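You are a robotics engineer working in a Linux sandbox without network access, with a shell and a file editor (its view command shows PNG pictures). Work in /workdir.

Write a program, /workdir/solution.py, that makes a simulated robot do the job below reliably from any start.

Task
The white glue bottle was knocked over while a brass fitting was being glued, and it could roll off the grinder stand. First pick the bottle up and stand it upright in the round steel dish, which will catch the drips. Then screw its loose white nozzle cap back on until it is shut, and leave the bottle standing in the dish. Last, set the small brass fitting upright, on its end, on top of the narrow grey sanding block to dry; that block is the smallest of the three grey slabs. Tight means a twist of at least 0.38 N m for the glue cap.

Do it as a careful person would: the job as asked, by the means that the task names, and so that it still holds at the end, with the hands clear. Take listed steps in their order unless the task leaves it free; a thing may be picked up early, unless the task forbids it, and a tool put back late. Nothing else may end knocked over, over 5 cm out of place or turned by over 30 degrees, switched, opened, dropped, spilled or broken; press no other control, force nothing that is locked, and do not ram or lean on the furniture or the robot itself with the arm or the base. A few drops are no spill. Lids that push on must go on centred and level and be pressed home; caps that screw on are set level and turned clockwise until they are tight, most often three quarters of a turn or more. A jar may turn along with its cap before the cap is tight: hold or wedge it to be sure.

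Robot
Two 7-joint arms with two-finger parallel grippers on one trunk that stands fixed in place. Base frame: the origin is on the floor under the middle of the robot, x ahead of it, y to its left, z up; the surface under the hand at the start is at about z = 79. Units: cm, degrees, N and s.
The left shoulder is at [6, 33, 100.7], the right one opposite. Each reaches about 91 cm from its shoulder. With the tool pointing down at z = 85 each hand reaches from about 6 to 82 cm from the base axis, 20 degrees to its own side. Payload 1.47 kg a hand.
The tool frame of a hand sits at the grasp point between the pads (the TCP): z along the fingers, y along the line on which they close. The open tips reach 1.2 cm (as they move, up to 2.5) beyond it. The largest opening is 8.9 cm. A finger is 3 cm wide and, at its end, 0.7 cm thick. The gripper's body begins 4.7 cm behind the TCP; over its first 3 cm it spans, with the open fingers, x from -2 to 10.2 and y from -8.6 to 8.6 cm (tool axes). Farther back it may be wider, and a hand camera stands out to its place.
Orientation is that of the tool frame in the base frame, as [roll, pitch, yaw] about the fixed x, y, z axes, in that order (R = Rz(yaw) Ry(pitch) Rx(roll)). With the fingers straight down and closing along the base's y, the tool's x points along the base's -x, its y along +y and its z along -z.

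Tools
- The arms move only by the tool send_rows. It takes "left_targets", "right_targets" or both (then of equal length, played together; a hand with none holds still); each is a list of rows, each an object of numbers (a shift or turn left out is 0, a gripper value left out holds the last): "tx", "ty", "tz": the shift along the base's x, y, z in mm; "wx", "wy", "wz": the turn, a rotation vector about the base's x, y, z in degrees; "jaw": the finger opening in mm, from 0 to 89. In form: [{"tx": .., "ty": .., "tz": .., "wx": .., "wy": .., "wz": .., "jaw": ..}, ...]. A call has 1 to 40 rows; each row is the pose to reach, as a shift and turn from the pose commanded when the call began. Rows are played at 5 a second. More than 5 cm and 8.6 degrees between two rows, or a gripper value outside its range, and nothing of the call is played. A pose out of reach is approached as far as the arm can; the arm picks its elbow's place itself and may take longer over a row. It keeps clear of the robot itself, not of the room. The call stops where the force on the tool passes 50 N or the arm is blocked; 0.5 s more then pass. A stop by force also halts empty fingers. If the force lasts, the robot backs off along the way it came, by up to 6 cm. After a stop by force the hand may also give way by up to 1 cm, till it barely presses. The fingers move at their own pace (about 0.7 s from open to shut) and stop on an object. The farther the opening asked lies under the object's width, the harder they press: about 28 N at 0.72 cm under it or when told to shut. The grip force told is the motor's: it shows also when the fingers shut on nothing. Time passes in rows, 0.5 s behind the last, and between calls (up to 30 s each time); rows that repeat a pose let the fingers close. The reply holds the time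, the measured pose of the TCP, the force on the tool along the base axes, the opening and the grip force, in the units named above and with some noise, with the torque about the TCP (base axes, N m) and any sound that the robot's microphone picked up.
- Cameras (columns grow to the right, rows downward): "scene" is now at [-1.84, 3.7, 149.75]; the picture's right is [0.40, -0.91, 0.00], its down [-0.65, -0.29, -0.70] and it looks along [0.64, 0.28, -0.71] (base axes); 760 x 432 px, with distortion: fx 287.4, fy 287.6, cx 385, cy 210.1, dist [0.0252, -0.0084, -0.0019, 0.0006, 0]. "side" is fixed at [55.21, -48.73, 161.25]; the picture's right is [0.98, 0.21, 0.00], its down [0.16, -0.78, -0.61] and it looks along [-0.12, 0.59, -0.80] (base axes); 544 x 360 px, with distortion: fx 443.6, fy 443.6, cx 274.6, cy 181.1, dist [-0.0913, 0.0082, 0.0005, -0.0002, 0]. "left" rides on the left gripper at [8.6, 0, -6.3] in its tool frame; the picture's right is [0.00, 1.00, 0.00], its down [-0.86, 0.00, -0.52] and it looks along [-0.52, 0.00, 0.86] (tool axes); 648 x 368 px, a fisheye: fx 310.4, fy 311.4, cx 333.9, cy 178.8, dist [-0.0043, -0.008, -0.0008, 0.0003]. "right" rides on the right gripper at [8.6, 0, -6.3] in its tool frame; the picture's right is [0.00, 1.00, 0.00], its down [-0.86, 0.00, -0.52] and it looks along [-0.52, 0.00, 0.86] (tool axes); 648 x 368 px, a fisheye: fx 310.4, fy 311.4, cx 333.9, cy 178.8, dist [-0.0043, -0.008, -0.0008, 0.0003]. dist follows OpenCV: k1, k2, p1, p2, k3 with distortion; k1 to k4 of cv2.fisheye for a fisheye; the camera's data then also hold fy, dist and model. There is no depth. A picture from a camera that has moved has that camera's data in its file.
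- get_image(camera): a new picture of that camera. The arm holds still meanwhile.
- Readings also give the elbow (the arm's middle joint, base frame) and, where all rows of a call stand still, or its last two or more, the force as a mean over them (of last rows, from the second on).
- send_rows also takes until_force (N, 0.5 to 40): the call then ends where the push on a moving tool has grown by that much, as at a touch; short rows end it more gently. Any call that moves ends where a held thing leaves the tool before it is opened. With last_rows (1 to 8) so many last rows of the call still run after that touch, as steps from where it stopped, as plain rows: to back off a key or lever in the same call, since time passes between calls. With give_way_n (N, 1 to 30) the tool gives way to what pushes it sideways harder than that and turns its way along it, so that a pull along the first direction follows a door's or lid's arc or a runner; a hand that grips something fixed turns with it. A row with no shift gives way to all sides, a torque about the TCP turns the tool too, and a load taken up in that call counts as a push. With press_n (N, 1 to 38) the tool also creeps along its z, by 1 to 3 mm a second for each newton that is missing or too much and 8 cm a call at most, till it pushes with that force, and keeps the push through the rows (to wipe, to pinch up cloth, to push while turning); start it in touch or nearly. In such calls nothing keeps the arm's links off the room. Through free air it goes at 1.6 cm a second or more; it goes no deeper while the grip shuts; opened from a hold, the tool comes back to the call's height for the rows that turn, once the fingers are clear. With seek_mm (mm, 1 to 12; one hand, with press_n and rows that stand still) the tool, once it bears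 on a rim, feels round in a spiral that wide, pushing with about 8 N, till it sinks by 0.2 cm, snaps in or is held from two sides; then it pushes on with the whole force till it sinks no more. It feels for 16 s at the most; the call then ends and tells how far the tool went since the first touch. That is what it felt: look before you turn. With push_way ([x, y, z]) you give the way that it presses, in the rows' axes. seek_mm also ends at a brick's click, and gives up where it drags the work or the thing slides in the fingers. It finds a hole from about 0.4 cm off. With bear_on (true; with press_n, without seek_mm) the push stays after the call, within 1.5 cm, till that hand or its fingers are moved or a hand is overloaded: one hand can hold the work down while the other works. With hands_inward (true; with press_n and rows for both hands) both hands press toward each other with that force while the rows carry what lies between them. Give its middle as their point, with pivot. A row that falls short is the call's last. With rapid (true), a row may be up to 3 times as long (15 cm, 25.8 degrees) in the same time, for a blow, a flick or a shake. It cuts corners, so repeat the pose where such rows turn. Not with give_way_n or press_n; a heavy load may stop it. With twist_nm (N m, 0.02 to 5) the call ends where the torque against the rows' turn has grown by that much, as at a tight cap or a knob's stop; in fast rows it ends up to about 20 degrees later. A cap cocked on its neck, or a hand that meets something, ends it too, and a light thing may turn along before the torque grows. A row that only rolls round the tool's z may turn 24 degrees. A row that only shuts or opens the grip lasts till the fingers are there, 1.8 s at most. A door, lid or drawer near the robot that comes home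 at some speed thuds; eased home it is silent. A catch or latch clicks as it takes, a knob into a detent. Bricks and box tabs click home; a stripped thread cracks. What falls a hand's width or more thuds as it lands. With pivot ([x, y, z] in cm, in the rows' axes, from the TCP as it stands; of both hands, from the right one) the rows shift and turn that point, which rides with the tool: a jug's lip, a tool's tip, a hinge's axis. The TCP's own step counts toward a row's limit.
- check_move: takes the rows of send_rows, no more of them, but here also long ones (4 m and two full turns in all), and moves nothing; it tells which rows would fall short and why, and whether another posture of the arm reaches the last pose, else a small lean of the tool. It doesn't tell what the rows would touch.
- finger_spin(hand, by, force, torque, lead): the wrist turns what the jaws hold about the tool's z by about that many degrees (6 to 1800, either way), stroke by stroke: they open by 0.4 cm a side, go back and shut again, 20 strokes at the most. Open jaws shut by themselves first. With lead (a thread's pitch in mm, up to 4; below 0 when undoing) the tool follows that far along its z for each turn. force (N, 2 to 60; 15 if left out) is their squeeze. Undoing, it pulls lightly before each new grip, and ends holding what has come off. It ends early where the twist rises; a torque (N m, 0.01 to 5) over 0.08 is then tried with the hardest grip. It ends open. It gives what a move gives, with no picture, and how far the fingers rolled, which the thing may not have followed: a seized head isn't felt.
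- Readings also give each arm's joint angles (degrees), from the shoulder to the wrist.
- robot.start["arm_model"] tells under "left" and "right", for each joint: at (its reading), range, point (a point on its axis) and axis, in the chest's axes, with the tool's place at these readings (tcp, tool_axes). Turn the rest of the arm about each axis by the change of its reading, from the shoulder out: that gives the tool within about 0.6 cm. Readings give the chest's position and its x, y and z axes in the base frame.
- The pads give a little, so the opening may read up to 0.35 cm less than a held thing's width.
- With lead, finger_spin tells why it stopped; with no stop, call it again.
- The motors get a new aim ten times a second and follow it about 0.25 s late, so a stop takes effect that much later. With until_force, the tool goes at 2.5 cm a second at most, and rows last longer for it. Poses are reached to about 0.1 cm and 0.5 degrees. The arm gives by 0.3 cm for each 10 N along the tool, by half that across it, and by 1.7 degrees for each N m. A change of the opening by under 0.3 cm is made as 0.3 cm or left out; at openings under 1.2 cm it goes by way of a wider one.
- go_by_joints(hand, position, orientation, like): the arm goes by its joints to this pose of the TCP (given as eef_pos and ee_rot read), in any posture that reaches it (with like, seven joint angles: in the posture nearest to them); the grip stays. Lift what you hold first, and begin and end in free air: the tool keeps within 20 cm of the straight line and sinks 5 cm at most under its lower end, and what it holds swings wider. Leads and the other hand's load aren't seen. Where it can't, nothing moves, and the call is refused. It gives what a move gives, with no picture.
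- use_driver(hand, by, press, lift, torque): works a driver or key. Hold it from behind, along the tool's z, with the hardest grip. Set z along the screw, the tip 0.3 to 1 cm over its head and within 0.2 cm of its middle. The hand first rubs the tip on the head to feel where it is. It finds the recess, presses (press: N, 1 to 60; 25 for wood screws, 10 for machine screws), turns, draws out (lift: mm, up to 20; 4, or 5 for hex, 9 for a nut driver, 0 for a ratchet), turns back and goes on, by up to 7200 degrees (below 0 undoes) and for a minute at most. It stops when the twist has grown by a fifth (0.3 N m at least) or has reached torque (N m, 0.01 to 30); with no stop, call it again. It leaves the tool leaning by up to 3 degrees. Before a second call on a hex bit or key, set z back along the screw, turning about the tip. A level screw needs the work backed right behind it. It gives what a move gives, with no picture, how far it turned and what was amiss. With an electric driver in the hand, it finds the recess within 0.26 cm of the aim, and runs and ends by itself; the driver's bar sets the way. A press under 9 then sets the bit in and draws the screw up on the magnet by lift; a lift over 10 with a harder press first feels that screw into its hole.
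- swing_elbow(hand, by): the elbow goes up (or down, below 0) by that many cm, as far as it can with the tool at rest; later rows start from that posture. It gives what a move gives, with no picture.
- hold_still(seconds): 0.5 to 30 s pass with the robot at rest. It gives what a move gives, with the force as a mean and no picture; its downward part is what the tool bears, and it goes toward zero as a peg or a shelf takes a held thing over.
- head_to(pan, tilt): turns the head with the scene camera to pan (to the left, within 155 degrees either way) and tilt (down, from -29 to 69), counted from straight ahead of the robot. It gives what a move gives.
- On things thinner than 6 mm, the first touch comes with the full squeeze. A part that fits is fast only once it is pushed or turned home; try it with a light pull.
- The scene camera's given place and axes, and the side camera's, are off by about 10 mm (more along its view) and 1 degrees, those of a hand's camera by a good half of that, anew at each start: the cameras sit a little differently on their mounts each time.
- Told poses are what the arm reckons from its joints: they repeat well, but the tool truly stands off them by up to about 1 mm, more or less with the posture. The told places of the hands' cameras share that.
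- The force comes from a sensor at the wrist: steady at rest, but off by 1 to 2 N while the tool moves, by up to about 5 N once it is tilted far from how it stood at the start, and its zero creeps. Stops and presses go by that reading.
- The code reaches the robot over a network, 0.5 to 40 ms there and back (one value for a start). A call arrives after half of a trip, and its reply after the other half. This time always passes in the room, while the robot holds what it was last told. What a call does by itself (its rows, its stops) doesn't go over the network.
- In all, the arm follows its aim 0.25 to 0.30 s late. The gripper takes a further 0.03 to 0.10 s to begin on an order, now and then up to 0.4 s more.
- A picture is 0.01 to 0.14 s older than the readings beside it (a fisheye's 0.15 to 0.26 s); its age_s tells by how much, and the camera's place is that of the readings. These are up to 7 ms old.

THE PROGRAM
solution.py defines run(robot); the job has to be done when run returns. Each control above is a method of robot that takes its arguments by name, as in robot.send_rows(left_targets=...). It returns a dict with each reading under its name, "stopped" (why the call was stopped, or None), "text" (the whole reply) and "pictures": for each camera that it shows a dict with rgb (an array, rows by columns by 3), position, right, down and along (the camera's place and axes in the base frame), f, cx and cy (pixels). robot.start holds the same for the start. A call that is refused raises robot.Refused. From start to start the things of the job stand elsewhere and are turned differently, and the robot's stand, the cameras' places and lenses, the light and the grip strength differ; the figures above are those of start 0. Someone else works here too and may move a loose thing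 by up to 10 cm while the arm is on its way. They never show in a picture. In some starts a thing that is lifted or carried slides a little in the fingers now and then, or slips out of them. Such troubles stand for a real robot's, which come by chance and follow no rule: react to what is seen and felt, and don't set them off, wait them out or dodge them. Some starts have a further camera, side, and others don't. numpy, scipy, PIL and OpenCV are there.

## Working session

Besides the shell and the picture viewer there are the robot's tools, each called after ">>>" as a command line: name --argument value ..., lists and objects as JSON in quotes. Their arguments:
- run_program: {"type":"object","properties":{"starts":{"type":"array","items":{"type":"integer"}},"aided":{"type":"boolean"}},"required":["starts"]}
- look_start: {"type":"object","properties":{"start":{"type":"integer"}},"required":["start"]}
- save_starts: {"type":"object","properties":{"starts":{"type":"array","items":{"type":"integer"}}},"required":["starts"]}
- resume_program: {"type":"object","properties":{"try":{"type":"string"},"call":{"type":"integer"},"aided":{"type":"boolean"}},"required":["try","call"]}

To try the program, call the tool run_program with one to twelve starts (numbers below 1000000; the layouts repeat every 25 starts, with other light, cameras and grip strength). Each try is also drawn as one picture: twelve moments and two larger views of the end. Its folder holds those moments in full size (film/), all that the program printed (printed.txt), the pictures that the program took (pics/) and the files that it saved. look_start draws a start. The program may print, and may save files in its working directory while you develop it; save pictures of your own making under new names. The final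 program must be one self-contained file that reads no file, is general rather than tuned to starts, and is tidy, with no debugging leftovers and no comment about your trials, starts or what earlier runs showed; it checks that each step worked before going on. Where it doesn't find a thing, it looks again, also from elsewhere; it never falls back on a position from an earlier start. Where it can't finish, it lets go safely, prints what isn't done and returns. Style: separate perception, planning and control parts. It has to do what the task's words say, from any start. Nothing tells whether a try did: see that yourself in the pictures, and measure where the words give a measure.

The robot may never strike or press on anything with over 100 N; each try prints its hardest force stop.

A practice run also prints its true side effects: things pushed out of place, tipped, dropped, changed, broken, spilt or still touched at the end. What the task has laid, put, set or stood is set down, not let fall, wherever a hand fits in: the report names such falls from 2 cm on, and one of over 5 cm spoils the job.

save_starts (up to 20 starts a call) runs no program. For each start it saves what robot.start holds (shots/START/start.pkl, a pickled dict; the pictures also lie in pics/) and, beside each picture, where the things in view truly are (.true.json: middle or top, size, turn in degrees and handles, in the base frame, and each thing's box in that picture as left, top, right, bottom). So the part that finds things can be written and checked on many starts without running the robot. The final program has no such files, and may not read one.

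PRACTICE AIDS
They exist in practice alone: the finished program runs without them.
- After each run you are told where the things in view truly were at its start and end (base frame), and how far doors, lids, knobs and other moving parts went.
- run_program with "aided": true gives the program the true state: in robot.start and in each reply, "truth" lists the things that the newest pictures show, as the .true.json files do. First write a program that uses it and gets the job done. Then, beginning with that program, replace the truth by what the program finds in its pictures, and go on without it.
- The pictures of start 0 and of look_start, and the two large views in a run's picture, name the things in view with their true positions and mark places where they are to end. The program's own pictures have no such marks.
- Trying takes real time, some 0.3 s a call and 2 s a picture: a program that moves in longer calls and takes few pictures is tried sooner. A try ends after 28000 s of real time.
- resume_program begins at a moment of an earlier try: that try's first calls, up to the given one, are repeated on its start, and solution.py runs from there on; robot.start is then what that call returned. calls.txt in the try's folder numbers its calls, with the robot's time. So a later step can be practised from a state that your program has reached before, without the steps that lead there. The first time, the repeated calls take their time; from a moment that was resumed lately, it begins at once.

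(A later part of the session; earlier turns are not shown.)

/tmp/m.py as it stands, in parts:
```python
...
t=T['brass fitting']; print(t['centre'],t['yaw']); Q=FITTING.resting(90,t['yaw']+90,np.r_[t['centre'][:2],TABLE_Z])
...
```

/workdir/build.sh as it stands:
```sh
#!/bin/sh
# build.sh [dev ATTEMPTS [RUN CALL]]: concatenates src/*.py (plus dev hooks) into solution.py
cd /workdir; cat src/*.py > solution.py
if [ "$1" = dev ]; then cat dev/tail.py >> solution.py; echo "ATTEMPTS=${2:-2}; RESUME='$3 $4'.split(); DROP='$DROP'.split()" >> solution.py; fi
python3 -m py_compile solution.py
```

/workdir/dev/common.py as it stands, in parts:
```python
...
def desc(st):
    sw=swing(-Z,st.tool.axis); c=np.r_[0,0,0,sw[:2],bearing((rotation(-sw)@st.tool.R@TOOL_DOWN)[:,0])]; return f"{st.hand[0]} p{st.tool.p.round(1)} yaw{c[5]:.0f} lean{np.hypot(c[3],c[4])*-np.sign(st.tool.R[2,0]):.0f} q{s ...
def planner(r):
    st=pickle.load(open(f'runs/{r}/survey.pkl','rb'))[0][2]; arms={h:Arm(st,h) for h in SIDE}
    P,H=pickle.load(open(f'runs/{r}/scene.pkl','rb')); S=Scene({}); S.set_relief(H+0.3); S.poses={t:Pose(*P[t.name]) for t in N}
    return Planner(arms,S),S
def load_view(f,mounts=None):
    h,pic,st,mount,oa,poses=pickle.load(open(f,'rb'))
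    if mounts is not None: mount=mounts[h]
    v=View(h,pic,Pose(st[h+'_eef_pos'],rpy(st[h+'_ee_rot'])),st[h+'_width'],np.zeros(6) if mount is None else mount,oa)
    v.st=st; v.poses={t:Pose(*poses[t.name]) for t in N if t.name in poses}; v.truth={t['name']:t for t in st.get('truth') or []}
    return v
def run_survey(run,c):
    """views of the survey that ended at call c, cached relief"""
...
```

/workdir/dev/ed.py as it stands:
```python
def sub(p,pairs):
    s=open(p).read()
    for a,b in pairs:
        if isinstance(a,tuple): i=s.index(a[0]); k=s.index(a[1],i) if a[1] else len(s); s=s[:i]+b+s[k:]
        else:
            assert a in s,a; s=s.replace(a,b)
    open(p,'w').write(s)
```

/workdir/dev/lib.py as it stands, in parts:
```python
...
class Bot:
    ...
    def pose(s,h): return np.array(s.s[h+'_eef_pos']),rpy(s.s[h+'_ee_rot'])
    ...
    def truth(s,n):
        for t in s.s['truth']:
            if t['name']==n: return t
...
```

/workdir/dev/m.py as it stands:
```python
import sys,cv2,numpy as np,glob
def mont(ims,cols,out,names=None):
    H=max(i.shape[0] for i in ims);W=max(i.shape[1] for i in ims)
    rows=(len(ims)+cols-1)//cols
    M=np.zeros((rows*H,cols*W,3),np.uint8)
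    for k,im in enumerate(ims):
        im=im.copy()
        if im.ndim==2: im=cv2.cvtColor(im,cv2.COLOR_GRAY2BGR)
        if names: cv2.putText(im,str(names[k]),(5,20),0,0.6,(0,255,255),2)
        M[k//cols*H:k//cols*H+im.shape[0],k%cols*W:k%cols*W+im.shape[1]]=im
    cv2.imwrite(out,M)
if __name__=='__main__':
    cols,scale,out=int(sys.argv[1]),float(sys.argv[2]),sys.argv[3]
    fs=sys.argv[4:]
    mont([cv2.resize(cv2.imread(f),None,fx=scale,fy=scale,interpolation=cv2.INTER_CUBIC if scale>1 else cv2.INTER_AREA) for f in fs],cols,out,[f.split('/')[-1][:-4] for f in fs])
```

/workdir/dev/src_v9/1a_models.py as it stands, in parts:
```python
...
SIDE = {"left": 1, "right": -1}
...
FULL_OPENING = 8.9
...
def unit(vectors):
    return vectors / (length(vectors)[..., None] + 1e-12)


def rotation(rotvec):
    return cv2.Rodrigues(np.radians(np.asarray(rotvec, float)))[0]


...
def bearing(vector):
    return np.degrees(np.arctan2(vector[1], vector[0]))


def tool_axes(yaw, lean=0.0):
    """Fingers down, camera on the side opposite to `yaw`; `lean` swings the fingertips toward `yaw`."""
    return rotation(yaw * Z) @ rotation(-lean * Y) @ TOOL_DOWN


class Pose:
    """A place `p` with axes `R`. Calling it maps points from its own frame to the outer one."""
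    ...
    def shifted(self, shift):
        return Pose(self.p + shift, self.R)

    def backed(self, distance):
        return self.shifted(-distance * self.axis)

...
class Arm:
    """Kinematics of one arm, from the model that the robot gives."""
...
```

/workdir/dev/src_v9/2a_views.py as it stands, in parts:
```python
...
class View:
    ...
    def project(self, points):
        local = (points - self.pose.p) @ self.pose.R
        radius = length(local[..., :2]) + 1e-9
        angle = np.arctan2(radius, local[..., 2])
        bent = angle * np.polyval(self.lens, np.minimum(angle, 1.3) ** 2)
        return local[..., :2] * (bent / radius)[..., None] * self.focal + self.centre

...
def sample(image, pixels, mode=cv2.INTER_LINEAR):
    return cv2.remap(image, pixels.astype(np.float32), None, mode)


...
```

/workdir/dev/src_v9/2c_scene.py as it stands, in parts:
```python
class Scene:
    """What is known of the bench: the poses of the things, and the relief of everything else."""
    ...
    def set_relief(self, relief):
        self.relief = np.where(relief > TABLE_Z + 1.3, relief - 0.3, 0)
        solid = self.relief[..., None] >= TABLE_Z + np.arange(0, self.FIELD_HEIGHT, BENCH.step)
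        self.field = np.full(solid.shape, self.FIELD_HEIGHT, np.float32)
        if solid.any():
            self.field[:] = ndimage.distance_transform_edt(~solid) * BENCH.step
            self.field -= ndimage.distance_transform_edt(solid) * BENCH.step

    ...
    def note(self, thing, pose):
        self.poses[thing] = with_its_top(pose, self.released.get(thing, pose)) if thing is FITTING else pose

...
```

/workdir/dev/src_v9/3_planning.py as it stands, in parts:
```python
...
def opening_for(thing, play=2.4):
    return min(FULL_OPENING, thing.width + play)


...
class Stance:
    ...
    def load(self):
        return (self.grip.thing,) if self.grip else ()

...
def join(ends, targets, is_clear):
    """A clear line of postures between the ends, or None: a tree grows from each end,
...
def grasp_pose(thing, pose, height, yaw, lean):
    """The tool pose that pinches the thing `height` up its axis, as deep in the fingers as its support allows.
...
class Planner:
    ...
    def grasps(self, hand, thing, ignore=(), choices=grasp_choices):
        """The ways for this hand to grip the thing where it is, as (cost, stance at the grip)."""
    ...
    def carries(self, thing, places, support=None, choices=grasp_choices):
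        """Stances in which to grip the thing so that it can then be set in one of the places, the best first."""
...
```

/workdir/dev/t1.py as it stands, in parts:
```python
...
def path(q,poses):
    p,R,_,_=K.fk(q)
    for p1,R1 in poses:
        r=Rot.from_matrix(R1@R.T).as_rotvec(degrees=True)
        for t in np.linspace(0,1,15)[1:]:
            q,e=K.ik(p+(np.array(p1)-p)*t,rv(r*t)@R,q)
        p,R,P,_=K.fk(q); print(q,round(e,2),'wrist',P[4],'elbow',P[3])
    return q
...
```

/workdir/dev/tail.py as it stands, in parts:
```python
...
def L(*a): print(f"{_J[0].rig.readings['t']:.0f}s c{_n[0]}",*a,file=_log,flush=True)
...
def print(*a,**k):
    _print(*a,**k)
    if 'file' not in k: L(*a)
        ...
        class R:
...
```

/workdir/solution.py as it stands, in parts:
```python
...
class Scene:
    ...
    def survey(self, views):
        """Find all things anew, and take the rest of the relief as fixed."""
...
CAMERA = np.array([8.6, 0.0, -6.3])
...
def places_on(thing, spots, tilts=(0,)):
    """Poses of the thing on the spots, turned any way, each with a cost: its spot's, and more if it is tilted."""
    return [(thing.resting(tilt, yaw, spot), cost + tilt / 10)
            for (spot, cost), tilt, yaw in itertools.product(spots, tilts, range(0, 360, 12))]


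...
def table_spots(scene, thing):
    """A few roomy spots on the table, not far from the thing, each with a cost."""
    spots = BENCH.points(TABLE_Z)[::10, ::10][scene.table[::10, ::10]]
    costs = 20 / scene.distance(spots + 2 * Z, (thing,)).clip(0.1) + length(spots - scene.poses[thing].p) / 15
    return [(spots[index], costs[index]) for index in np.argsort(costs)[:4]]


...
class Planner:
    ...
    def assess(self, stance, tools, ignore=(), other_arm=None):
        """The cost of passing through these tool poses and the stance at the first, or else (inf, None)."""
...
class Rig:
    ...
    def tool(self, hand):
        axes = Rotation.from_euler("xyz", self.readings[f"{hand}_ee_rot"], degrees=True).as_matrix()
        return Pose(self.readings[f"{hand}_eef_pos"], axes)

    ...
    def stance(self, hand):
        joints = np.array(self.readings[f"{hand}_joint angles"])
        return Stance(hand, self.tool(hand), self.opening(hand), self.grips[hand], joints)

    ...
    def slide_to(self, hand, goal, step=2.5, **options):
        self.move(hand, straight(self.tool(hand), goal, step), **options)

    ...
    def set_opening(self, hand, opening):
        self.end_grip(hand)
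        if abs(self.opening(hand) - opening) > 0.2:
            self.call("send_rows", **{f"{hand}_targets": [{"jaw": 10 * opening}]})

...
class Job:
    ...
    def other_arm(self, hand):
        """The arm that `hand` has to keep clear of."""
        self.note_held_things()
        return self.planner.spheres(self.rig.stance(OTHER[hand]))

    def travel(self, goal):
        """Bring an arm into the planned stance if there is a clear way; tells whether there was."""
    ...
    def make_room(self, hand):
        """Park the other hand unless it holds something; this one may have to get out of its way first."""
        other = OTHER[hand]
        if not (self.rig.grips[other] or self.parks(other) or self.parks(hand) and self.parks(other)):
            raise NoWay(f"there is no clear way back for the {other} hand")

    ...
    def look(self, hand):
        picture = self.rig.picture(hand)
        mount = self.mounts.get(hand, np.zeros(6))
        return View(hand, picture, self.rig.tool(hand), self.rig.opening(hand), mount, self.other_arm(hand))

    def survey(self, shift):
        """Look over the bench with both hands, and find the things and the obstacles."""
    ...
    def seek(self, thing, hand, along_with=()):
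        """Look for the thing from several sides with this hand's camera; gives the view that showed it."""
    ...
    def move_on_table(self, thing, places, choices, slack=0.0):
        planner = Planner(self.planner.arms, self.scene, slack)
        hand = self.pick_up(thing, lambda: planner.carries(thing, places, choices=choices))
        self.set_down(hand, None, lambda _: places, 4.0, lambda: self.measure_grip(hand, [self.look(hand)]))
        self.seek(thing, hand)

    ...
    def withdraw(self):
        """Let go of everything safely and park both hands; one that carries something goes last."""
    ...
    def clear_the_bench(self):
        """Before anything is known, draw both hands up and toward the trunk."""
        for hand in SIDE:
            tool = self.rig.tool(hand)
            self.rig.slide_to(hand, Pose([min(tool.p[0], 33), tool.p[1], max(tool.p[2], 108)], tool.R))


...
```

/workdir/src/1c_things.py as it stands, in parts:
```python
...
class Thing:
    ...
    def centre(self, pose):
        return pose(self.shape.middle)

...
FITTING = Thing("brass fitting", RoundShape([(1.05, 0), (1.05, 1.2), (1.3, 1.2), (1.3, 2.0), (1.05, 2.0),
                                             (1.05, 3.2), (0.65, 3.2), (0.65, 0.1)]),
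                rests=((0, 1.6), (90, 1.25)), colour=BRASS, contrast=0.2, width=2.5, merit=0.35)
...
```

View /workdir/dev/o.png

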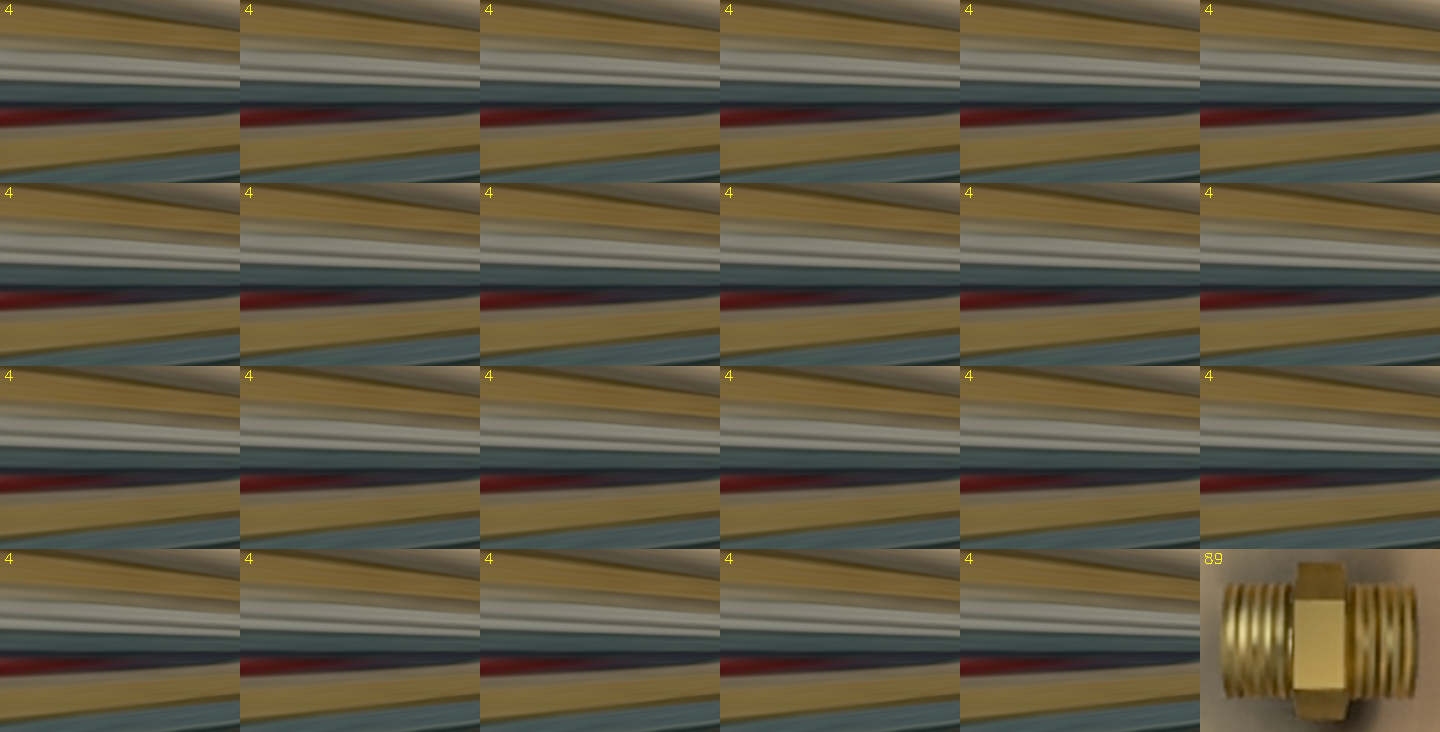

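```bash
cd /workdir && sed -n '22,44p' runs/043_start13/log.txt | cut -c1-170; python3 - <<'E'
exec(open('/workdir/dev/common.py').read())
import re
for f in sorted(glob.glob('runs/043_start13/v*.pkl'),key=lambda g:int(re.findall(r'v(\d+)',g)[0]))[34:46]:
    v=load_view(f); t=v.truth.get('brass fitting'); print(f[-9:],v.hand,v.st[v.hand+'_width'],t and (t['tilt'],t['centre'],t['yaw']),FITTING.centre(v.poses[FITTING]),v.poses[FITTING].axis)
E
```

```text
234s c150 still glue bottle True [0.89, 0.89] err [-0.15  0.24  0.01] tilt 0.0/0 true [49.9, -5.3, 88.7]
237s c154 grip glue cap [0.69, 0.69, 0.68] [-0.07  0.03  2.81] [-0.01  0.   -1.  ] 3.56 25.6 err [-0.01  0.03 -0.03] tilt 0.3/0 true [49.8, -5.2, 104.1]
237s c154 aim [0.61] [49.96 -5.26 97.08] [50.0, -5.3, 88.7]
247s c157 stop stopped in ro the force on the tool change [('left', [49.98, -5.25, 100.2], [-0.3, 0.6, 0.4])]
256s c163 holds True 0.03 [1.67, 1.44, -8.45]
261s c166 regrip [49.99 -5.23 99.96] [-0.9, 0.3, 0.5] 3.61
271s c170 regrip [49.99 -5.21 99.9 ] [-0.5, 0.3, 0.6] 3.61
281s c174 regrip [49.98 -5.25 99.98] [-0.2, 0.2, 0.5] 3.61
282s c175 stop stopped in ro the torque grew by the amoun [('left', [49.99, -5.24, 99.94], [-0.3, 0.6, 0.3])]
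286s c178 regrip [49.95 -5.17 99.93] [-0.2, -0.3, 0.3] 3.56
290s c183 cap tightened to 0.52 N m
290s c183 twists [-0.01 -0.01 -0.01 -0.01  0.29  0.35  0.44  0.45  0.51]
298s c189 find glue bottle left True [0.83, 0.83] err [-0.06 -0.04  0.02] tilt 0.1/0 true [50.0, -5.3, 88.7]
299s c191 find glue cap left True [0.73, 0.73] err [-0.04  0.01  0.05] tilt 0.1/0 true [50.0, -5.3, 99.2]
299s c191 done: screw the cap on
324s c200 travel left [49.8 10.8 91. ] yaw45 lean25 6s True [ 21   6  16 123 -34  52 -78] off 4
325s c202 find brass fitting left True [0.74, 0.74] err [-0.    0.01 -0.  ] tilt 0.0/0 true [50.0, 11.0, 80.6]
332s c206 still brass fitting True [0.63, 0.62] err [-0.    0.01 -0.  ] tilt 0.0/0 true [50.0, 11.0, 80.6]
337s c209 travel left [42.9  8.7 90.3] yaw69 lean25 2s True [ 29   6  15 121 -27  66 -53] off 1
348s c217 travel left [ 38.8   9.  102.1] yaw0 lean-20 5s True [  16    0   14  106   10   91 -151] off 11
349s c219 find brass fitting left True [0.67, 0.2] err [ 0.   -0.06 -0.  ] tilt 0.0/0 true [43.0, 11.3, 80.6]
349s c219 DROP h8.3 v11 tilt17 -> tilt0 dist2.2 along0.0
374s c222 travel left [43.  11.4 90.9] yaw75 lean-15 4s True [ 24  -5   0 134  19  50 -93] off 3
/v206.pkl left 4.76 (0, [50.0, 11.0, 80.6], -90.0) [50.   11.01 80.6 ] [0. 0. 1.]
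/v211.pkl left 2.69 (1, [43.0, 9.0, 88.9], -67.0) [43.02  9.05 88.9 ] [0. 0. 1.]
/v219.pkl left 5.71 (0, [43.0, 11.3, 80.6], -105.0) [43.02  9.05 80.6 ] [0. 0. 1.]
/v224.pkl left 4.93 (0, [43.0, 11.3, 80.6], -105.0) [43.   11.24 80.6 ] [0. 0. 1.]
/v228.pkl left 4.93 (0, [44.8, 17.7, 80.6], -105.0) [43.01 11.27 80.6 ] [0. 0. 1.]
/v231.pkl left 4.93 (0, [44.8, 17.7, 80.6], -105.0) [43.01 11.27 80.6 ] [0. 0. 1.]
/v234.pkl left 4.93 (0, [44.8, 17.7, 80.6], -105.0) [43.01 11.27 80.6 ] [0. 0. 1.]
/v237.pkl left 4.93 (0, [44.8, 17.7, 80.6], -105.0) [44.78 17.72 80.6 ] [0. 0. 1.]
/v241.pkl left 4.93 (0, [44.8, 17.7, 80.6], -105.0) [44.78 17.73 80.6 ] [0. 0. 1.]
/v246.pkl left 2.77 (0, [43.0, 9.0, 85.0], -116.0) [42.97  9.   84.97] [0. 0. 1.]
/v254.pkl left 5.63 (90, [44.2, 7.6, 80.2], 139.0) [42.97  9.   80.6 ] [0. 0. 1.]
/v258.pkl left 5.63 (90, [44.2, 7.6, 80.2], 139.0) [42.97  9.   80.6 ] [0. 0. 1.]
```

```bash
cd /workdir && sed -n '50,66p' runs/043_start13/log.txt | cut -c1-150; python3 - <<'E'
exec(open('/workdir/dev/common.py').read())
import re
for f in sorted(glob.glob('runs/043_start13/v*.pkl'),key=lambda g:int(re.findall(r'v(\d+)',g)[0]))[45:52]:
    v=load_view(f); t=v.truth.get('brass fitting'); print(f[-9:],v.hand,v.st[v.hand+'_width'],t and (t['tilt'],t['centre'],t['yaw']),FITTING.centre(v.poses[FITTING]),v.poses[FITTING].axis)
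E
```

```text
404s c235 travel left [44.7 17.5 91. ] yaw75 lean25 13s True [ 27   0   7 128 -27  63 -57] off 3
405s c237 find brass fitting left True [0.73, 0.73] err [-0.02  0.03 -0.  ] tilt 0.0/0 true [44.8, 17.7, 80.6]
412s c241 still brass fitting True [0.6, 0.6] err [-0.02  0.03 -0.  ] tilt 0.0/0 true [44.8, 17.7, 80.6]
417s c244 travel left [42.9  8.8 86.4] yaw63 lean25 2s True [ 32   9  13 126 -31  58 -54] off 4
418s c246 RESULT h8.3 v11 tilt17 -> tilt0 dist2.2 along0.0 KEPT
429s c252 travel left [ 38.8   9.  102.1] yaw0 lean-20 4s True [  22    0    8  106   10   90 -151] off 4
430s c254 find brass fitting left False [0.49, 0.47, 0.24] err [-1.23  1.4   0.4 ] tilt 0.0/90 true [44.2, 7.6, 80.2]
435s c256 travel left [33.4  3.5 90.7] yaw30 lean20 4s True [ 32 -10  24 139 -21  50 -81] off 3
436s c258 find brass fitting left True [0.74, 0.51, 0.14] err [-0.1  -0.11  0.09] tilt 90.0/90 true [44.2, 7.6, 80.2]
436s c258 DROP h4.4 v12 tilt35 -> tilt90 dist1.9 along0.4
448s c262 travel left [43.4  6.7 90.9] yaw-131 lean-48 9s True [ 33  12  24 121 -53  75 133] off 2
449s c264 find brass fitting left True [0.84, 0.61] err [ 0.07 -0.1   0.09] tilt 90.0/90 true [44.2, 7.6, 80.2]
456s c268 still brass fitting True [0.7, 0.7] err [ 0.07 -0.1   0.09] tilt 90.0/90 true [44.2, 7.6, 80.2]
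459s c270 exp setback there is no clear way for the hand
460s c271 travel left [43.6  6.7 85.9] yaw-131 lean-48 2s True [ 34  18  22 122 -57  72 139] off 0
467s c274 stop stopped in ro the force on the tool change [('left', [43.59, 6.69, 81.88], [-0.1, 0.7, 0.4])]
545s c349 survey 71s lock [72.8  6.6 83.7] 0 ttle [49.9 -5.2 88.8] 0 dish [50.5 -5.1 81.1] 0  cap [49.9 -5.2 99.3] 0 ting [44.3  7.5 80.3] 90
/v258.pkl left 5.63 (90, [44.2, 7.6, 80.2], 139.0) [42.97  9.   80.6 ] [0. 0. 1.]
/v264.pkl left 4.84 (90, [44.2, 7.6, 80.2], 139.0) [44.1   7.49 80.29] [-0.66 -0.75  0.  ]
/v268.pkl left 4.84 (90, [44.2, 7.6, 80.2], 139.0) [44.27  7.5  80.29] [-0.66 -0.75  0.  ]
/v285.pkl left 0.0 (90, [44.3, 7.5, 80.2], 138.0) [44.27  7.48 80.29] [-0.66 -0.75  0.  ]
/v288.pkl left 0.0 (90, [44.3, 7.5, 80.2], 138.0) [44.27  7.48 80.29] [-0.66 -0.75  0.  ]
/v291.pkl left 0.0 (90, [44.3, 7.5, 80.2], 138.0) [44.27  7.48 80.29] [-0.66 -0.75  0.  ]
/v294.pkl left 0.0 (90, [44.3, 7.5, 80.2], 138.0) [44.27  7.48 80.29] [-0.66 -0.75  0.  ]
```

```bash
cd /workdir && grep -n "def gripper_spheres" -A22 src/1a_models.py src/1b_shapes.py | cut -d- -f3- | head -30; cat > dev/ends.py <<'E'


# ---- practice experiment: close side views of the lying fitting with a known top ----
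def _close(j,hand,k):
    S=j.scene; P=S.poses[FITTING]; c=FITTING.centre(P); st=j.rig.stance(hand); oa=j.other_arm(hand); n=0
    for turn in (90,-90):
        first=True
        for dist,lean in ((10,0),(8,10),(6.5,20),(5.5,28),(8,30)):
            axes=tool_axes(bearing(P.axis)+turn,lean); tool=Pose(c-axes@(CAMERA+dist*unit(np.array([-0.3,0,0.95]))),axes)
            cost,there=j.planner.assess(j.rig.stance(hand),[tool.shifted(5*Z),tool],(),oa)
            if not there: L('no view',turn,dist,lean); continue
            if first:
                if not j.travel(there): break
                first=False
            j.rig.slide_to(hand,tool,step=1.5); v=j.look(hand); L('CLOSE',k,turn,dist,lean,P.p.tolist(),P.R.tolist())
        if not first: j.rig.slide_to(hand,j.rig.tool(hand).shifted(6*Z))
def _ends(j):
    S=j.scene; d=np.random.default_rng(int(_os.getcwd().split('start')[-1]))
    j.clear_the_bench(); j.survey(np.zeros(3))
    for k in range(2):
        try:
            spots=[(s,c) for s,c in table_spots(S,FITTING)]
            places=[(p,c+d.uniform(0,3)) for p,c in places_on(FITTING,spots,(90,))]
            j.move_on_table(FITTING,places,rough_grasp_choices if k else grasp_choices)
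            for hand in SIDE:
                j.make_room(hand); j.rig.set_opening(hand,FULL_OPENING); j.seek(FITTING,hand); _close(j,hand,k)
        except Setback as e: L('exp setback',e); j.withdraw()
    j.withdraw()
Job.run=_ends
E
./build.sh dev 1; cat dev/ends.py >> solution.py; python3 -m py_compile solution.py
```

```text
src/1a_models.py:148:def gripper_spheres(opening):
    """The gripper with its camera as spheres in the tool frame."""
    tip = finger_reach(opening)
    parts = [capsule([0, 0, -10], [0, 0, -16], 4.2), capsule([5, 0, -12], [7.5, 0, -10], 2.2)]
    for side in (-1, 1):
        pad = side * (opening / 2 + 0.5)
        parts += [capsule([x, pad, tip - 0.55], [x, pad + side * 0.2, tip - 4.5], 0.6) for x in (-1, 1)]
        parts += [capsule([0, pad + side * 1.0, tip - 5.5], [0, pad + side * 2.0, tip - 7.5], 1.7),
                  capsule([0, pad + side * 1.5, tip - 8.0], [0, side * 4.0, -10.5], 2.0),
                  [[0, side * 2.0, -9.5, 3.8], [-4.5, side * 1.3, -10.5, 2.9], [9.0, side * 0.8, -7.2, 2.7]]]
    return np.vstack(parts)


class Arm:
    """Kinematics of one arm, from the model that the robot gives."""

    def __init__(self, start, hand):
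        model = start["arm_model"][hand]
        chest = Pose(start["chest position"], np.array(start["chest axes"]).T)
        self.zero = np.array(model["at"])
        self.limits = np.array(model["range"]).T + [[3], [-3]]
        self.points = chest(model["point"])
        self.axes = unit(np.array(model["axis"]) @ chest.R.T)
```

>>> run_program --starts '[19,1019]' --aided true

```text
start 19: the program ran to its end; ended at 110 s after 77 calls; force stops 0; side effects: none; picture: runs/054_start19/film.png
truly, at the start (base frame, cm): wood glue bottle middle [39.3, 5.1, 82.6], turned -90.0 degrees; steel parts dish middle [39.5, -28.7, 81.1], turned 72.0 degrees; brass fitting middle [50.0, 1.0, 80.6], turned -90.0 degrees; grey sanding block middle [73.1, -3.4, 84.0], turned -145.0 degrees; eye shield middle [62.0, -23.4, 106.1], turned to 0.0 degrees (shut 100.0, open 0.0); tool rest middle [53.6, -23.5, 88.0], slid to 0.0 (shut 0.0, open 2.2); tool rest clamp knob middle [52.7, -27.1, 87.1], turned to 180.0 degrees (shut 0.0, open 180.0); fittings box middle [60.2, 11.6, 89.0], turned -57.0 degrees; belt roller middle [37.9, -45.3, 87.9], turned to 0.0 degrees (shut 0.0, open 360.0); grinding wheel middle [64.2, -23.7, 89.7], turned to 0.0 degrees (shut 0.0, open 360.0); glue cap middle [40.0, -15.0, 81.1], turned -90.0 degrees; grinder switch middle [55.7, -34.5, 82.1], turned to -14.0 degrees (shut -14.0, open 14.0); clear fittings pack middle [66.1, 11.1, 86.8], turned -57.0 degrees; concrete paver middle [57.4, 28.7, 81.5], turned -57.0 degrees; grey lapping stone middle [63.5, 32.7, 85.5], turned -31.0 degrees; wide pine packer middle [73.2, -3.2, 80.5], turned -145.0 degrees
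truly, at the end (base frame, cm): wood glue bottle middle [39.3, 5.1, 82.6], turned -90.0 degrees; steel parts dish middle [39.5, -28.7, 81.1], turned 72.0 degrees; brass fitting middle [50.0, 1.0, 80.6], turned -90.0 degrees; grey sanding block middle [73.1, -3.4, 84.0], turned -145.0 degrees; belt roller middle [37.9, -45.3, 87.9], turned to 0.0 degrees (shut 0.0, open 360.0); tool rest clamp knob middle [52.7, -27.1, 87.1], turned to 180.0 degrees (shut 0.0, open 180.0); tool rest middle [53.6, -23.5, 88.0], slid to 0.0 (shut 0.0, open 2.2); rusty steel wedge middle [51.5, 59.0, 90.7], turned -12.0 degrees; glue cap middle [40.0, -15.0, 81.1], turned -90.0 degrees; eye shield middle [62.0, -23.4, 106.1], turned to 0.0 degrees (shut 100.0, open 0.0); grinder switch middle [55.7, -34.5, 82.1], turned to -14.0 degrees (shut -14.0, open 14.0)
truly, parts that move: eye shield turns from 100 (shut) to 0 (open) degrees: 0 at the start, 0 to 0 on the way, 0 at the end; tool rest slides from 0 (shut) to 22 (open) mm: 0 at the start, 0 to 0 on the way, 0 at the end; tool rest clamp knob turns from 0 (shut) to 180 (open) degrees: 180 at the start, 180 to 180 on the way, 180 at the end; belt roller turns from 0 (shut) to 360 (open) degrees: 0 at the start, 0 to 0 on the way, 0 at the end; grinding wheel turns from 0 (shut) to 360 (open) degrees: 0 at the start, 0 to 0 on the way, 0 at the end; grinder switch turns from -14 (shut) to 14 (open) degrees: -14 at the start, -14 to -14 on the way, -14 at the end

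start 1019: the program ran to its end; ended at 107 s after 76 calls; force stops 0; side effects: none; picture: runs/054_start1019/film.png
truly, at the start (base frame, cm): wood glue bottle middle [39.3, 5.1, 82.6], turned -90.0 degrees; steel parts dish middle [39.5, -28.7, 81.1], turned 72.0 degrees; brass fitting middle [50.0, 1.0, 80.6], turned -90.0 degrees; grey sanding block middle [73.1, -3.4, 84.0], turned -145.0 degrees; eye shield middle [62.0, -23.4, 106.1], turned to 0.0 degrees (shut 100.0, open 0.0); tool rest middle [53.6, -23.5, 88.0], slid to 0.0 (shut 0.0, open 2.2); tool rest clamp knob middle [52.7, -27.1, 87.1], turned to 180.0 degrees (shut 0.0, open 180.0); glue cap middle [40.0, -15.0, 81.1], turned -90.0 degrees; grinding wheel middle [64.2, -23.7, 89.7], turned to 0.0 degrees (shut 0.0, open 360.0); fittings box middle [60.2, 11.6, 89.0], turned -57.0 degrees; grinder switch middle [55.7, -34.5, 82.1], turned to -14.0 degrees (shut -14.0, open 14.0); belt roller middle [37.9, -45.3, 87.9], turned to 0.0 degrees (shut 0.0, open 360.0); clear fittings pack middle [66.1, 11.1, 86.8], turned -57.0 degrees; concrete paver middle [57.4, 28.7, 81.5], turned -57.0 degrees; orange rag middle [77.4, -15.2, 83.1], its own corners [[68.6, -10.3, 79.5], [67.3, -19.6, 79.2], [88.5, -23.3, 80.3], [87.2, -2.5, 81.0]], 49% lying open; grey lapping stone middle [63.5, 32.7, 85.5], turned -31.0 degrees
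truly, at the end (base frame, cm): wood glue bottle middle [39.3, 5.1, 82.6], turned -90.0 degrees; steel parts dish middle [39.5, -28.7, 81.1], turned 72.0 degrees; brass fitting middle [50.0, 1.0, 80.6], turned -90.0 degrees; grey sanding block middle [73.1, -3.4, 84.0], turned -145.0 degrees; belt roller middle [37.9, -45.3, 87.9], turned to 0.0 degrees (shut 0.0, open 360.0); tool rest clamp knob middle [52.7, -27.1, 87.1], turned to 180.0 degrees (shut 0.0, open 180.0); tool rest middle [53.6, -23.5, 88.0], slid to 0.0 (shut 0.0, open 2.2); rusty steel wedge middle [51.5, 59.0, 90.7], turned -12.0 degrees; glue cap middle [40.0, -15.0, 81.1], turned -90.0 degrees; eye shield middle [62.0, -23.4, 106.1], turned to 0.0 degrees (shut 100.0, open 0.0); grinder switch middle [55.7, -34.5, 82.1], turned to -14.0 degrees (shut -14.0, open 14.0); quench pot middle [42.0, -65.0, 83.5], turned -90.0 degrees
truly, parts that move: eye shield turns from 100 (shut) to 0 (open) degrees: 0 at the start, 0 to 0 on the way, 0 at the end; tool rest slides from 0 (shut) to 22 (open) mm: 0 at the start, 0 to 0 on the way, 0 at the end; tool rest clamp knob turns from 0 (shut) to 180 (open) degrees: 180 at the start, 180 to 180 on the way, 180 at the end; grinding wheel turns from 0 (shut) to 360 (open) degrees: 0 at the start, 0 to 0 on the way, 0 at the end; grinder switch turns from -14 (shut) to 14 (open) degrees: -14 at the start, -14 to -14 on the way, -14 at the end; belt roller turns from 0 (shut) to 360 (open) degrees: 0 at the start, 0 to 0 on the way, 0 at the end
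```

```bash
cd /workdir && cut -c1-160 runs/054_start19/log.txt
```

```text
75s c74 survey 58s lock [72.8 -3.5 83.8] 0 ttle [39.4  5.1 82.6] 90 dish [ 39.5 -28.6  81.1] 0  cap [ 40.  -15.   81.1] 0 ting [50.1  1.  80.6] 0
75s c74 carries 1s brass fitting grasp_choices 0.0 0 []
75s c74 exp setback there is no clear way to a grip
110s c77 carries 8s brass fitting rough_grasp_choices 0.0 0 []
110s c77 exp setback there is no clear way to a grip
110s c77 end, real 174
```

```bash
cd /workdir && cat > /tmp/e.py <<'E'
exec(open('dev/ed.py').read())
sub('dev/ends.py',[("rough_grasp_choices if k else grasp_choices)","rough_grasp_choices if k else _slant)"),
("def _ends(j):","""def _slant(thing,pose):
    for lean,yaw in itertools.product((50,58,42,-42,-50),range(0,360,15)): yield grasp_pose(thing,pose,1.6,yaw,lean),opening_for(thing),0
def _ends(j):""")])
E
python3 /tmp/e.py; cat > /tmp/f3.py <<'E'
exec(open('/workdir/dev/common.py').read())
V,H,T=run_survey('054_start19',74); measure_relief=lambda v:H.copy()
S=Scene({}); S.survey(V); pickle.dump((S.relief,S.table,{t.name:(p.p,p.R) for t,p in S.poses.items()}),open('/tmp/f3.pkl','wb'))
st=pickle.load(open('/workdir/shots/2/start.pkl','rb')); pl=Planner({h:Arm(st,h) for h in SIDE},S)
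def _slant(thing,pose):
    for lean,yaw in itertools.product((50,58,42,-42,-50),range(0,360,15)): yield grasp_pose(thing,pose,1.6,yaw,lean),opening_for(thing),0
sp=table_spots(S,FITTING); print(sp)
print([len(pl.grasps(h,FITTING,choices=_slant)) for h in SIDE])
r=pl.carries(FITTING,places_on(FITTING,sp,(90,)),choices=_slant); print(len(r),[desc(s) for s in r[:3]])
E
python3 /tmp/f3.py
```

```text
[(array([49., -6., 79.]), np.float64(2.5271670832454163)), (array([ 49., -11.,  79.]), np.float64(3.189245598884149)), (array([ 54., -11.,  79.]), np.float64(3.1916876825268536)), (array([54., -6., 79.]), np.float64(3.360849060138804))]
[7, 9]
0 []
```

```bash
cd /workdir && cat > /tmp/e.py <<'E'
exec(open('dev/ed.py').read())
sub('dev/ends.py',[(("def _slant(thing,pose):","def _ends(j):"),"""def _slant(thing,pose):
    for lean,s in itertools.product((50,58,42,-42,-50),(0,180)): yield grasp_pose(thing,pose,1.6,bearing(pose.R[:,0])+s,lean).backed(0.45),opening_for(thing),0
def _aim_roll(pl):
    S=pl.scene; P=S.poses[FITTING]
    for yaw in range(0,360,15):
        S.poses[FITTING]=Pose(P.p,rotation(yaw*Z))
        if pl.carries(FITTING,places_on(FITTING,table_spots(S,FITTING),(90,)),choices=_slant): return yaw
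"""),("            spots=[","            if not k: L('roll',_aim_roll(j.planner))\n            spots=["),
("    for k in range(2):","    note=Scene.note\n    def keep(s,th,pose): note(s,th,Pose(pose.p,s.poses[th].R) if th is FITTING and pose.tilt<5 else pose)\n    Scene.note=keep\n    for k in range(2):")])
E
python3 /tmp/e.py; cat > /tmp/f3.py <<'E'
exec(open('/workdir/dev/common.py').read())
H,T,P=pickle.load(open('/tmp/f3.pkl','rb')); S=Scene({}); S.set_relief(H+0.3); S.table=T; S.poses={t:Pose(*P[t.name]) for t in N}
st=pickle.load(open('/workdir/shots/2/start.pkl','rb')); pl=Planner({h:Arm(st,h) for h in SIDE},S)
src=open('dev/ends.py').read(); exec(src[src.index('def _slant'):src.index('def _ends')])
print(_aim_roll(pl))
E
python3 /tmp/f3.py; grep -n "def _ends" -A4 dev/ends.py | head
```

```text
75
24:def _ends(j):
25-    S=j.scene; d=np.random.default_rng(int(_os.getcwd().split('start')[-1]))
26-    j.clear_the_bench(); j.survey(np.zeros(3))
27-    note=Scene.note
28-    def keep(s,th,pose): note(s,th,Pose(pose.p,s.poses[th].R) if th is FITTING and pose.tilt<5 else pose)
```

```bash
cd /workdir && ./build.sh dev 1; cat dev/ends.py >> solution.py; python3 -m py_compile solution.py
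```

```text
(no output)
```

>>> run_program --starts '[19,1019]' --aided true

```text
start 19: the program ran to its end; ended at 299 s after 211 calls; force stops 0; side effects: brass nipple tipped; picture: runs/055_start19/film.png
truly, at the start (base frame, cm): wood glue bottle middle [39.3, 5.1, 82.6], turned -90.0 degrees; steel parts dish middle [39.5, -28.7, 81.1], turned 72.0 degrees; brass fitting middle [50.0, 1.0, 80.6], turned -90.0 degrees; grey sanding block middle [73.1, -3.4, 84.0], turned -145.0 degrees; eye shield middle [62.0, -23.4, 106.1], turned to 0.0 degrees (shut 100.0, open 0.0); tool rest middle [53.6, -23.5, 88.0], slid to 0.0 (shut 0.0, open 2.2); tool rest clamp knob middle [52.7, -27.1, 87.1], turned to 180.0 degrees (shut 0.0, open 180.0); fittings box middle [60.2, 11.6, 89.0], turned -57.0 degrees; belt roller middle [37.9, -45.3, 87.9], turned to 0.0 degrees (shut 0.0, open 360.0); grinding wheel middle [64.2, -23.7, 89.7], turned to 0.0 degrees (shut 0.0, open 360.0); glue cap middle [40.0, -15.0, 81.1], turned -90.0 degrees; grinder switch middle [55.7, -34.5, 82.1], turned to -14.0 degrees (shut -14.0, open 14.0); clear fittings pack middle [66.1, 11.1, 86.8], turned -57.0 degrees; concrete paver middle [57.4, 28.7, 81.5], turned -57.0 degrees; grey lapping stone middle [63.5, 32.7, 85.5], turned -31.0 degrees; wide pine packer middle [73.2, -3.2, 80.5], turned -145.0 degrees
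truly, at the end (base frame, cm): wood glue bottle middle [39.3, 5.1, 82.6], turned -90.0 degrees; steel parts dish middle [39.5, -28.7, 81.1], turned 72.0 degrees; brass fitting middle [49.9, -6.8, 80.2], turned -86.0 degrees; grey sanding block middle [73.1, -3.4, 84.0], turned -145.0 degrees; belt roller middle [37.9, -45.3, 87.9], turned to 0.0 degrees (shut 0.0, open 360.0); tool rest clamp knob middle [52.7, -27.1, 87.1], turned to 180.0 degrees (shut 0.0, open 180.0); tool rest middle [53.6, -23.5, 88.0], slid to 0.0 (shut 0.0, open 2.2); rusty steel wedge middle [51.5, 59.0, 90.7], turned -12.0 degrees; glue cap middle [40.0, -15.0, 81.1], turned -90.0 degrees; eye shield middle [62.0, -23.4, 106.1], turned to 0.0 degrees (shut 100.0, open 0.0); grinder switch middle [55.7, -34.5, 82.1], turned to -14.0 degrees (shut -14.0, open 14.0); quench pot middle [42.0, -65.0, 83.5], turned -90.0 degrees
truly, parts that move: eye shield turns from 100 (shut) to 0 (open) degrees: 0 at the start, 0 to 0 on the way, 0 at the end; tool rest slides from 0 (shut) to 22 (open) mm: 0 at the start, 0 to 0 on the way, 0 at the end; tool rest clamp knob turns from 0 (shut) to 180 (open) degrees: 180 at the start, 180 to 180 on the way, 180 at the end; belt roller turns from 0 (shut) to 360 (open) degrees: 0 at the start, 0 to 0 on the way, 0 at the end; grinding wheel turns from 0 (shut) to 360 (open) degrees: 0 at the start, 0 to 0 on the way, 0 at the end; grinder switch turns from -14 (shut) to 14 (open) degrees: -14 at the start, -14 to -14 on the way, -14 at the end

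start 1019: the program ran to its end; ended at 282 s after 187 calls; force stops 0; side effects: brass nipple tipped; picture: runs/055_start1019/film.png
truly, at the start (base frame, cm): wood glue bottle middle [39.3, 5.1, 82.6], turned -90.0 degrees; steel parts dish middle [39.5, -28.7, 81.1], turned 72.0 degrees; brass fitting middle [50.0, 1.0, 80.6], turned -90.0 degrees; grey sanding block middle [73.1, -3.4, 84.0], turned -145.0 degrees; eye shield middle [62.0, -23.4, 106.1], turned to 0.0 degrees (shut 100.0, open 0.0); tool rest middle [53.6, -23.5, 88.0], slid to 0.0 (shut 0.0, open 2.2); tool rest clamp knob middle [52.7, -27.1, 87.1], turned to 180.0 degrees (shut 0.0, open 180.0); glue cap middle [40.0, -15.0, 81.1], turned -90.0 degrees; grinding wheel middle [64.2, -23.7, 89.7], turned to 0.0 degrees (shut 0.0, open 360.0); fittings box middle [60.2, 11.6, 89.0], turned -57.0 degrees; grinder switch middle [55.7, -34.5, 82.1], turned to -14.0 degrees (shut -14.0, open 14.0); belt roller middle [37.9, -45.3, 87.9], turned to 0.0 degrees (shut 0.0, open 360.0); clear fittings pack middle [66.1, 11.1, 86.8], turned -57.0 degrees; concrete paver middle [57.4, 28.7, 81.5], turned -57.0 degrees; orange rag middle [77.4, -15.2, 83.1], its own corners [[68.6, -10.3, 79.5], [67.3, -19.6, 79.2], [88.5, -23.3, 80.3], [87.2, -2.5, 81.0]], 49% lying open; grey lapping stone middle [63.5, 32.7, 85.5], turned -31.0 degrees
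truly, at the end (base frame, cm): wood glue bottle middle [39.3, 5.1, 82.6], turned -90.0 degrees; steel parts dish middle [39.5, -28.7, 81.1], turned 72.0 degrees; brass fitting middle [45.8, -5.3, 80.2], turned -180.0 degrees; grey sanding block middle [73.1, -3.4, 84.0], turned -145.0 degrees; belt roller middle [37.9, -45.3, 87.9], turned to 0.0 degrees (shut 0.0, open 360.0); tool rest clamp knob middle [52.7, -27.1, 87.1], turned to 180.0 degrees (shut 0.0, open 180.0); tool rest middle [53.6, -23.5, 88.0], slid to 0.0 (shut 0.0, open 2.2); rusty steel wedge middle [51.5, 59.0, 90.7], turned -12.0 degrees; glue cap middle [40.0, -15.0, 81.1], turned -90.0 degrees; eye shield middle [62.0, -23.4, 106.1], turned to 0.0 degrees (shut 100.0, open 0.0); grinder switch middle [55.7, -34.5, 82.1], turned to -14.0 degrees (shut -14.0, open 14.0); quench pot middle [42.0, -65.0, 83.5], turned -90.0 degrees
truly, parts that move: eye shield turns from 100 (shut) to 0 (open) degrees: 0 at the start, 0 to 0 on the way, 0 at the end; tool rest slides from 0 (shut) to 22 (open) mm: 0 at the start, 0 to 0 on the way, 0 at the end; tool rest clamp knob turns from 0 (shut) to 180 (open) degrees: 180 at the start, 180 to 180 on the way, 180 at the end; grinding wheel turns from 0 (shut) to 360 (open) degrees: 0 at the start, 0 to 0 on the way, 0 at the end; grinder switch turns from -14 (shut) to 14 (open) degrees: -14 at the start, -14 to -14 on the way, -14 at the end; belt roller turns from 0 (shut) to 360 (open) degrees: 0 at the start, 0 to 0 on the way, 0 at the end
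```

```bash
cd /workdir && cut -c1-110 runs/055_start19/log.txt | grep -v "travel\|carries" | head -50; grep -c CLOSE runs/055*/log.txt
```

```text
74s c74 survey 62s lock [72.8 -3.5 83.8] 0 ttle [39.4  5.1 82.6] 90 dish [ 39.5 -28.6  81.1] 0  cap [ 40.  -15
74s c74 roll 75
120s c86 find brass fitting left True [0.67, 0.66] err [ 0.03 -0.01  0.  ] tilt 0.0/0 true [50.0, 1.0, 80.6]
126s c90 still brass fitting True [0.7, 0.68] err [ 0.03 -0.01  0.  ] tilt 0.0/0 true [50.0, 1.0, 80.6]
137s c96 grip brass fitting [1.04, 1.04, 1.04] [1.5  0.16 3.09] [-0.63  0.   -0.77] 2.48 27.6 err [ 0.07 -0.13
145s c99 stop stopped in ro the force on the tool change [('left', [47.19, -6.2, 81.77], [0.3, 0.2, 0.2])]
153s c105 find brass fitting left True [0.67, 0.67] err [-0.05  0.06  0.1 ] tilt 90.0/90 true [49.4, -6.4, 80.
153s c105 AFTER move_on_table brass fitting err [-0.05  0.06  0.1 ] tilt 90.0/90 true [49.4, -6.4, 80.2]
158s c109 find brass fitting left True [0.7, 0.7] err [-0.04  0.05  0.1 ] tilt 90.0/90 true [49.4, -6.4, 80.2]
165s c114 CLOSE 0 90 10 0 [50.908863260666934, -5.950111602384985, 80.29999136424622] [[4.5290585045191995e-05
167s c117 CLOSE 0 90 8 10 [50.908863260666934, -5.950111602384985, 80.29999136424622] [[4.5290585045191995e-05
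169s c120 CLOSE 0 90 6.5 20 [50.908863260666934, -5.950111602384985, 80.29999136424622] [[4.5290585045191995e-
171s c123 CLOSE 0 90 5.5 28 [50.908863260666934, -5.950111602384985, 80.29999136424622] [[4.5290585045191995e-
173s c126 CLOSE 0 90 8 30 [50.908863260666934, -5.950111602384985, 80.29999136424622] [[4.5290585045191995e-05
184s c134 CLOSE 0 -90 10 0 [50.908863260666934, -5.950111602384985, 80.29999136424622] [[4.5290585045191995e-0
186s c137 CLOSE 0 -90 8 10 [50.908863260666934, -5.950111602384985, 80.29999136424622] [[4.5290585045191995e-0
188s c140 CLOSE 0 -90 6.5 20 [50.908863260666934, -5.950111602384985, 80.29999136424622] [[4.5290585045191995e
190s c143 CLOSE 0 -90 5.5 28 [50.908863260666934, -5.950111602384985, 80.29999136424622] [[4.5290585045191995e
192s c146 CLOSE 0 -90 8 30 [50.908863260666934, -5.950111602384985, 80.29999136424622] [[4.5290585045191995e-0
206s c157 find brass fitting right True [0.64, 0.64] err [-0.05  0.03  0.1 ] tilt 90.0/90 true [49.4, -6.4, 80
212s c161 CLOSE 0 90 10 0 [50.91166789777613, -5.995842890995641, 80.29991791759919] [[4.229132443884981e-05, 
215s c164 CLOSE 0 90 8 10 [50.91166789777613, -5.995842890995641, 80.29991791759919] [[4.229132443884981e-05, 
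217s c167 CLOSE 0 90 6.5 20 [50.91166789777613, -5.995842890995641, 80.29991791759919] [[4.229132443884981e-05
220s c170 CLOSE 0 90 5.5 28 [50.91166789777613, -5.995842890995641, 80.29991791759919] [[4.229132443884981e-05
222s c173 CLOSE 0 90 8 30 [50.91166789777613, -5.995842890995641, 80.29991791759919] [[4.229132443884981e-05, 
233s c181 CLOSE 0 -90 10 0 [50.91166789777613, -5.995842890995641, 80.29991791759919] [[4.229132443884981e-05,
235s c184 CLOSE 0 -90 8 10 [50.91166789777613, -5.995842890995641, 80.29991791759919] [[4.229132443884981e-05,
236s c187 CLOSE 0 -90 6.5 20 [50.91166789777613, -5.995842890995641, 80.29991791759919] [[4.229132443884981e-0
238s c190 CLOSE 0 -90 5.5 28 [50.91166789777613, -5.995842890995641, 80.29991791759919] [[4.229132443884981e-0
240s c193 CLOSE 0 -90 8 30 [50.91166789777613, -5.995842890995641, 80.29991791759919] [[4.229132443884981e-05,
281s c200 find brass fitting right True [0.66, 0.66] err [-0.01  0.07  0.1 ] tilt 90.0/90 true [49.4, -6.4, 80
288s c204 still brass fitting True [0.61, 0.61] err [-0.01  0.07  0.1 ] tilt 90.0/90 true [49.4, -6.4, 80.2]
291s c206 stop stopped in ro the held thing left the tool [('right', [49.35, -6.25, 84.7], [-0.3, 0.4, -0.2])]
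291s c206 exp setback the brass fitting is not in the right hand
299s c211 end, real 410
runs/055_start1019/log.txt:12
runs/055_start19/log.txt:20
```

```bash
cd /workdir && ./build.sh && cat > dev/closeups.py <<'E'
def closeups(pattern='runs/05[5-9]*/log.txt'):
    for f in sorted(glob.glob(pattern)):
        for l in open(f):
            if ' CLOSE ' in l:
                w=l.split(None,7); p,R=eval(w[7].replace('] [[','],[[',1)); v=load_view(os.path.dirname(f)+f'/v{int(w[1][1:]):03d}.pkl')
                yield f[5:-8]+' '+v.hand[0]+' '+' '.join(w[4:7]),v,Pose(p,np.array(R))
def flat(v,Q,step=0.0125):
    c=FITTING.centre(Q); side=unit(np.cross(Q.axis,v.pose.p-c))
    z,s=np.meshgrid(np.arange(-2.25,2.25,step),np.arange(-1.6,1.6,step)); pts=c+z[...,None]*Q.axis+s[...,None]*side
    im=sample(v.rgb,v.project(pts),cv2.INTER_CUBIC)[...,::-1]; return (255*(im/255)**0.7).astype(np.uint8)
E
cat > /tmp/f4.py <<'E'
exec(open('/workdir/dev/common.py').read()); exec(open('dev/closeups.py').read())
ims=[]
for n,v,Q in closeups():
    if ' 6.5 ' in n or ' 5.5 ' in n:
        im=flat(v,Q); cv2.putText(im,n[4:],(3,14),0,.5,(0,255,255),1); ims.append(im)
print(len(ims)); ims=(ims+[0*ims[0]]*12)[:12]
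cv2.imwrite('dev/o.png',np.vstack([np.hstack(ims[k:k+4]) for k in range(0,12,4)]))
E
python3 /tmp/f4.py
```

```text
12
```

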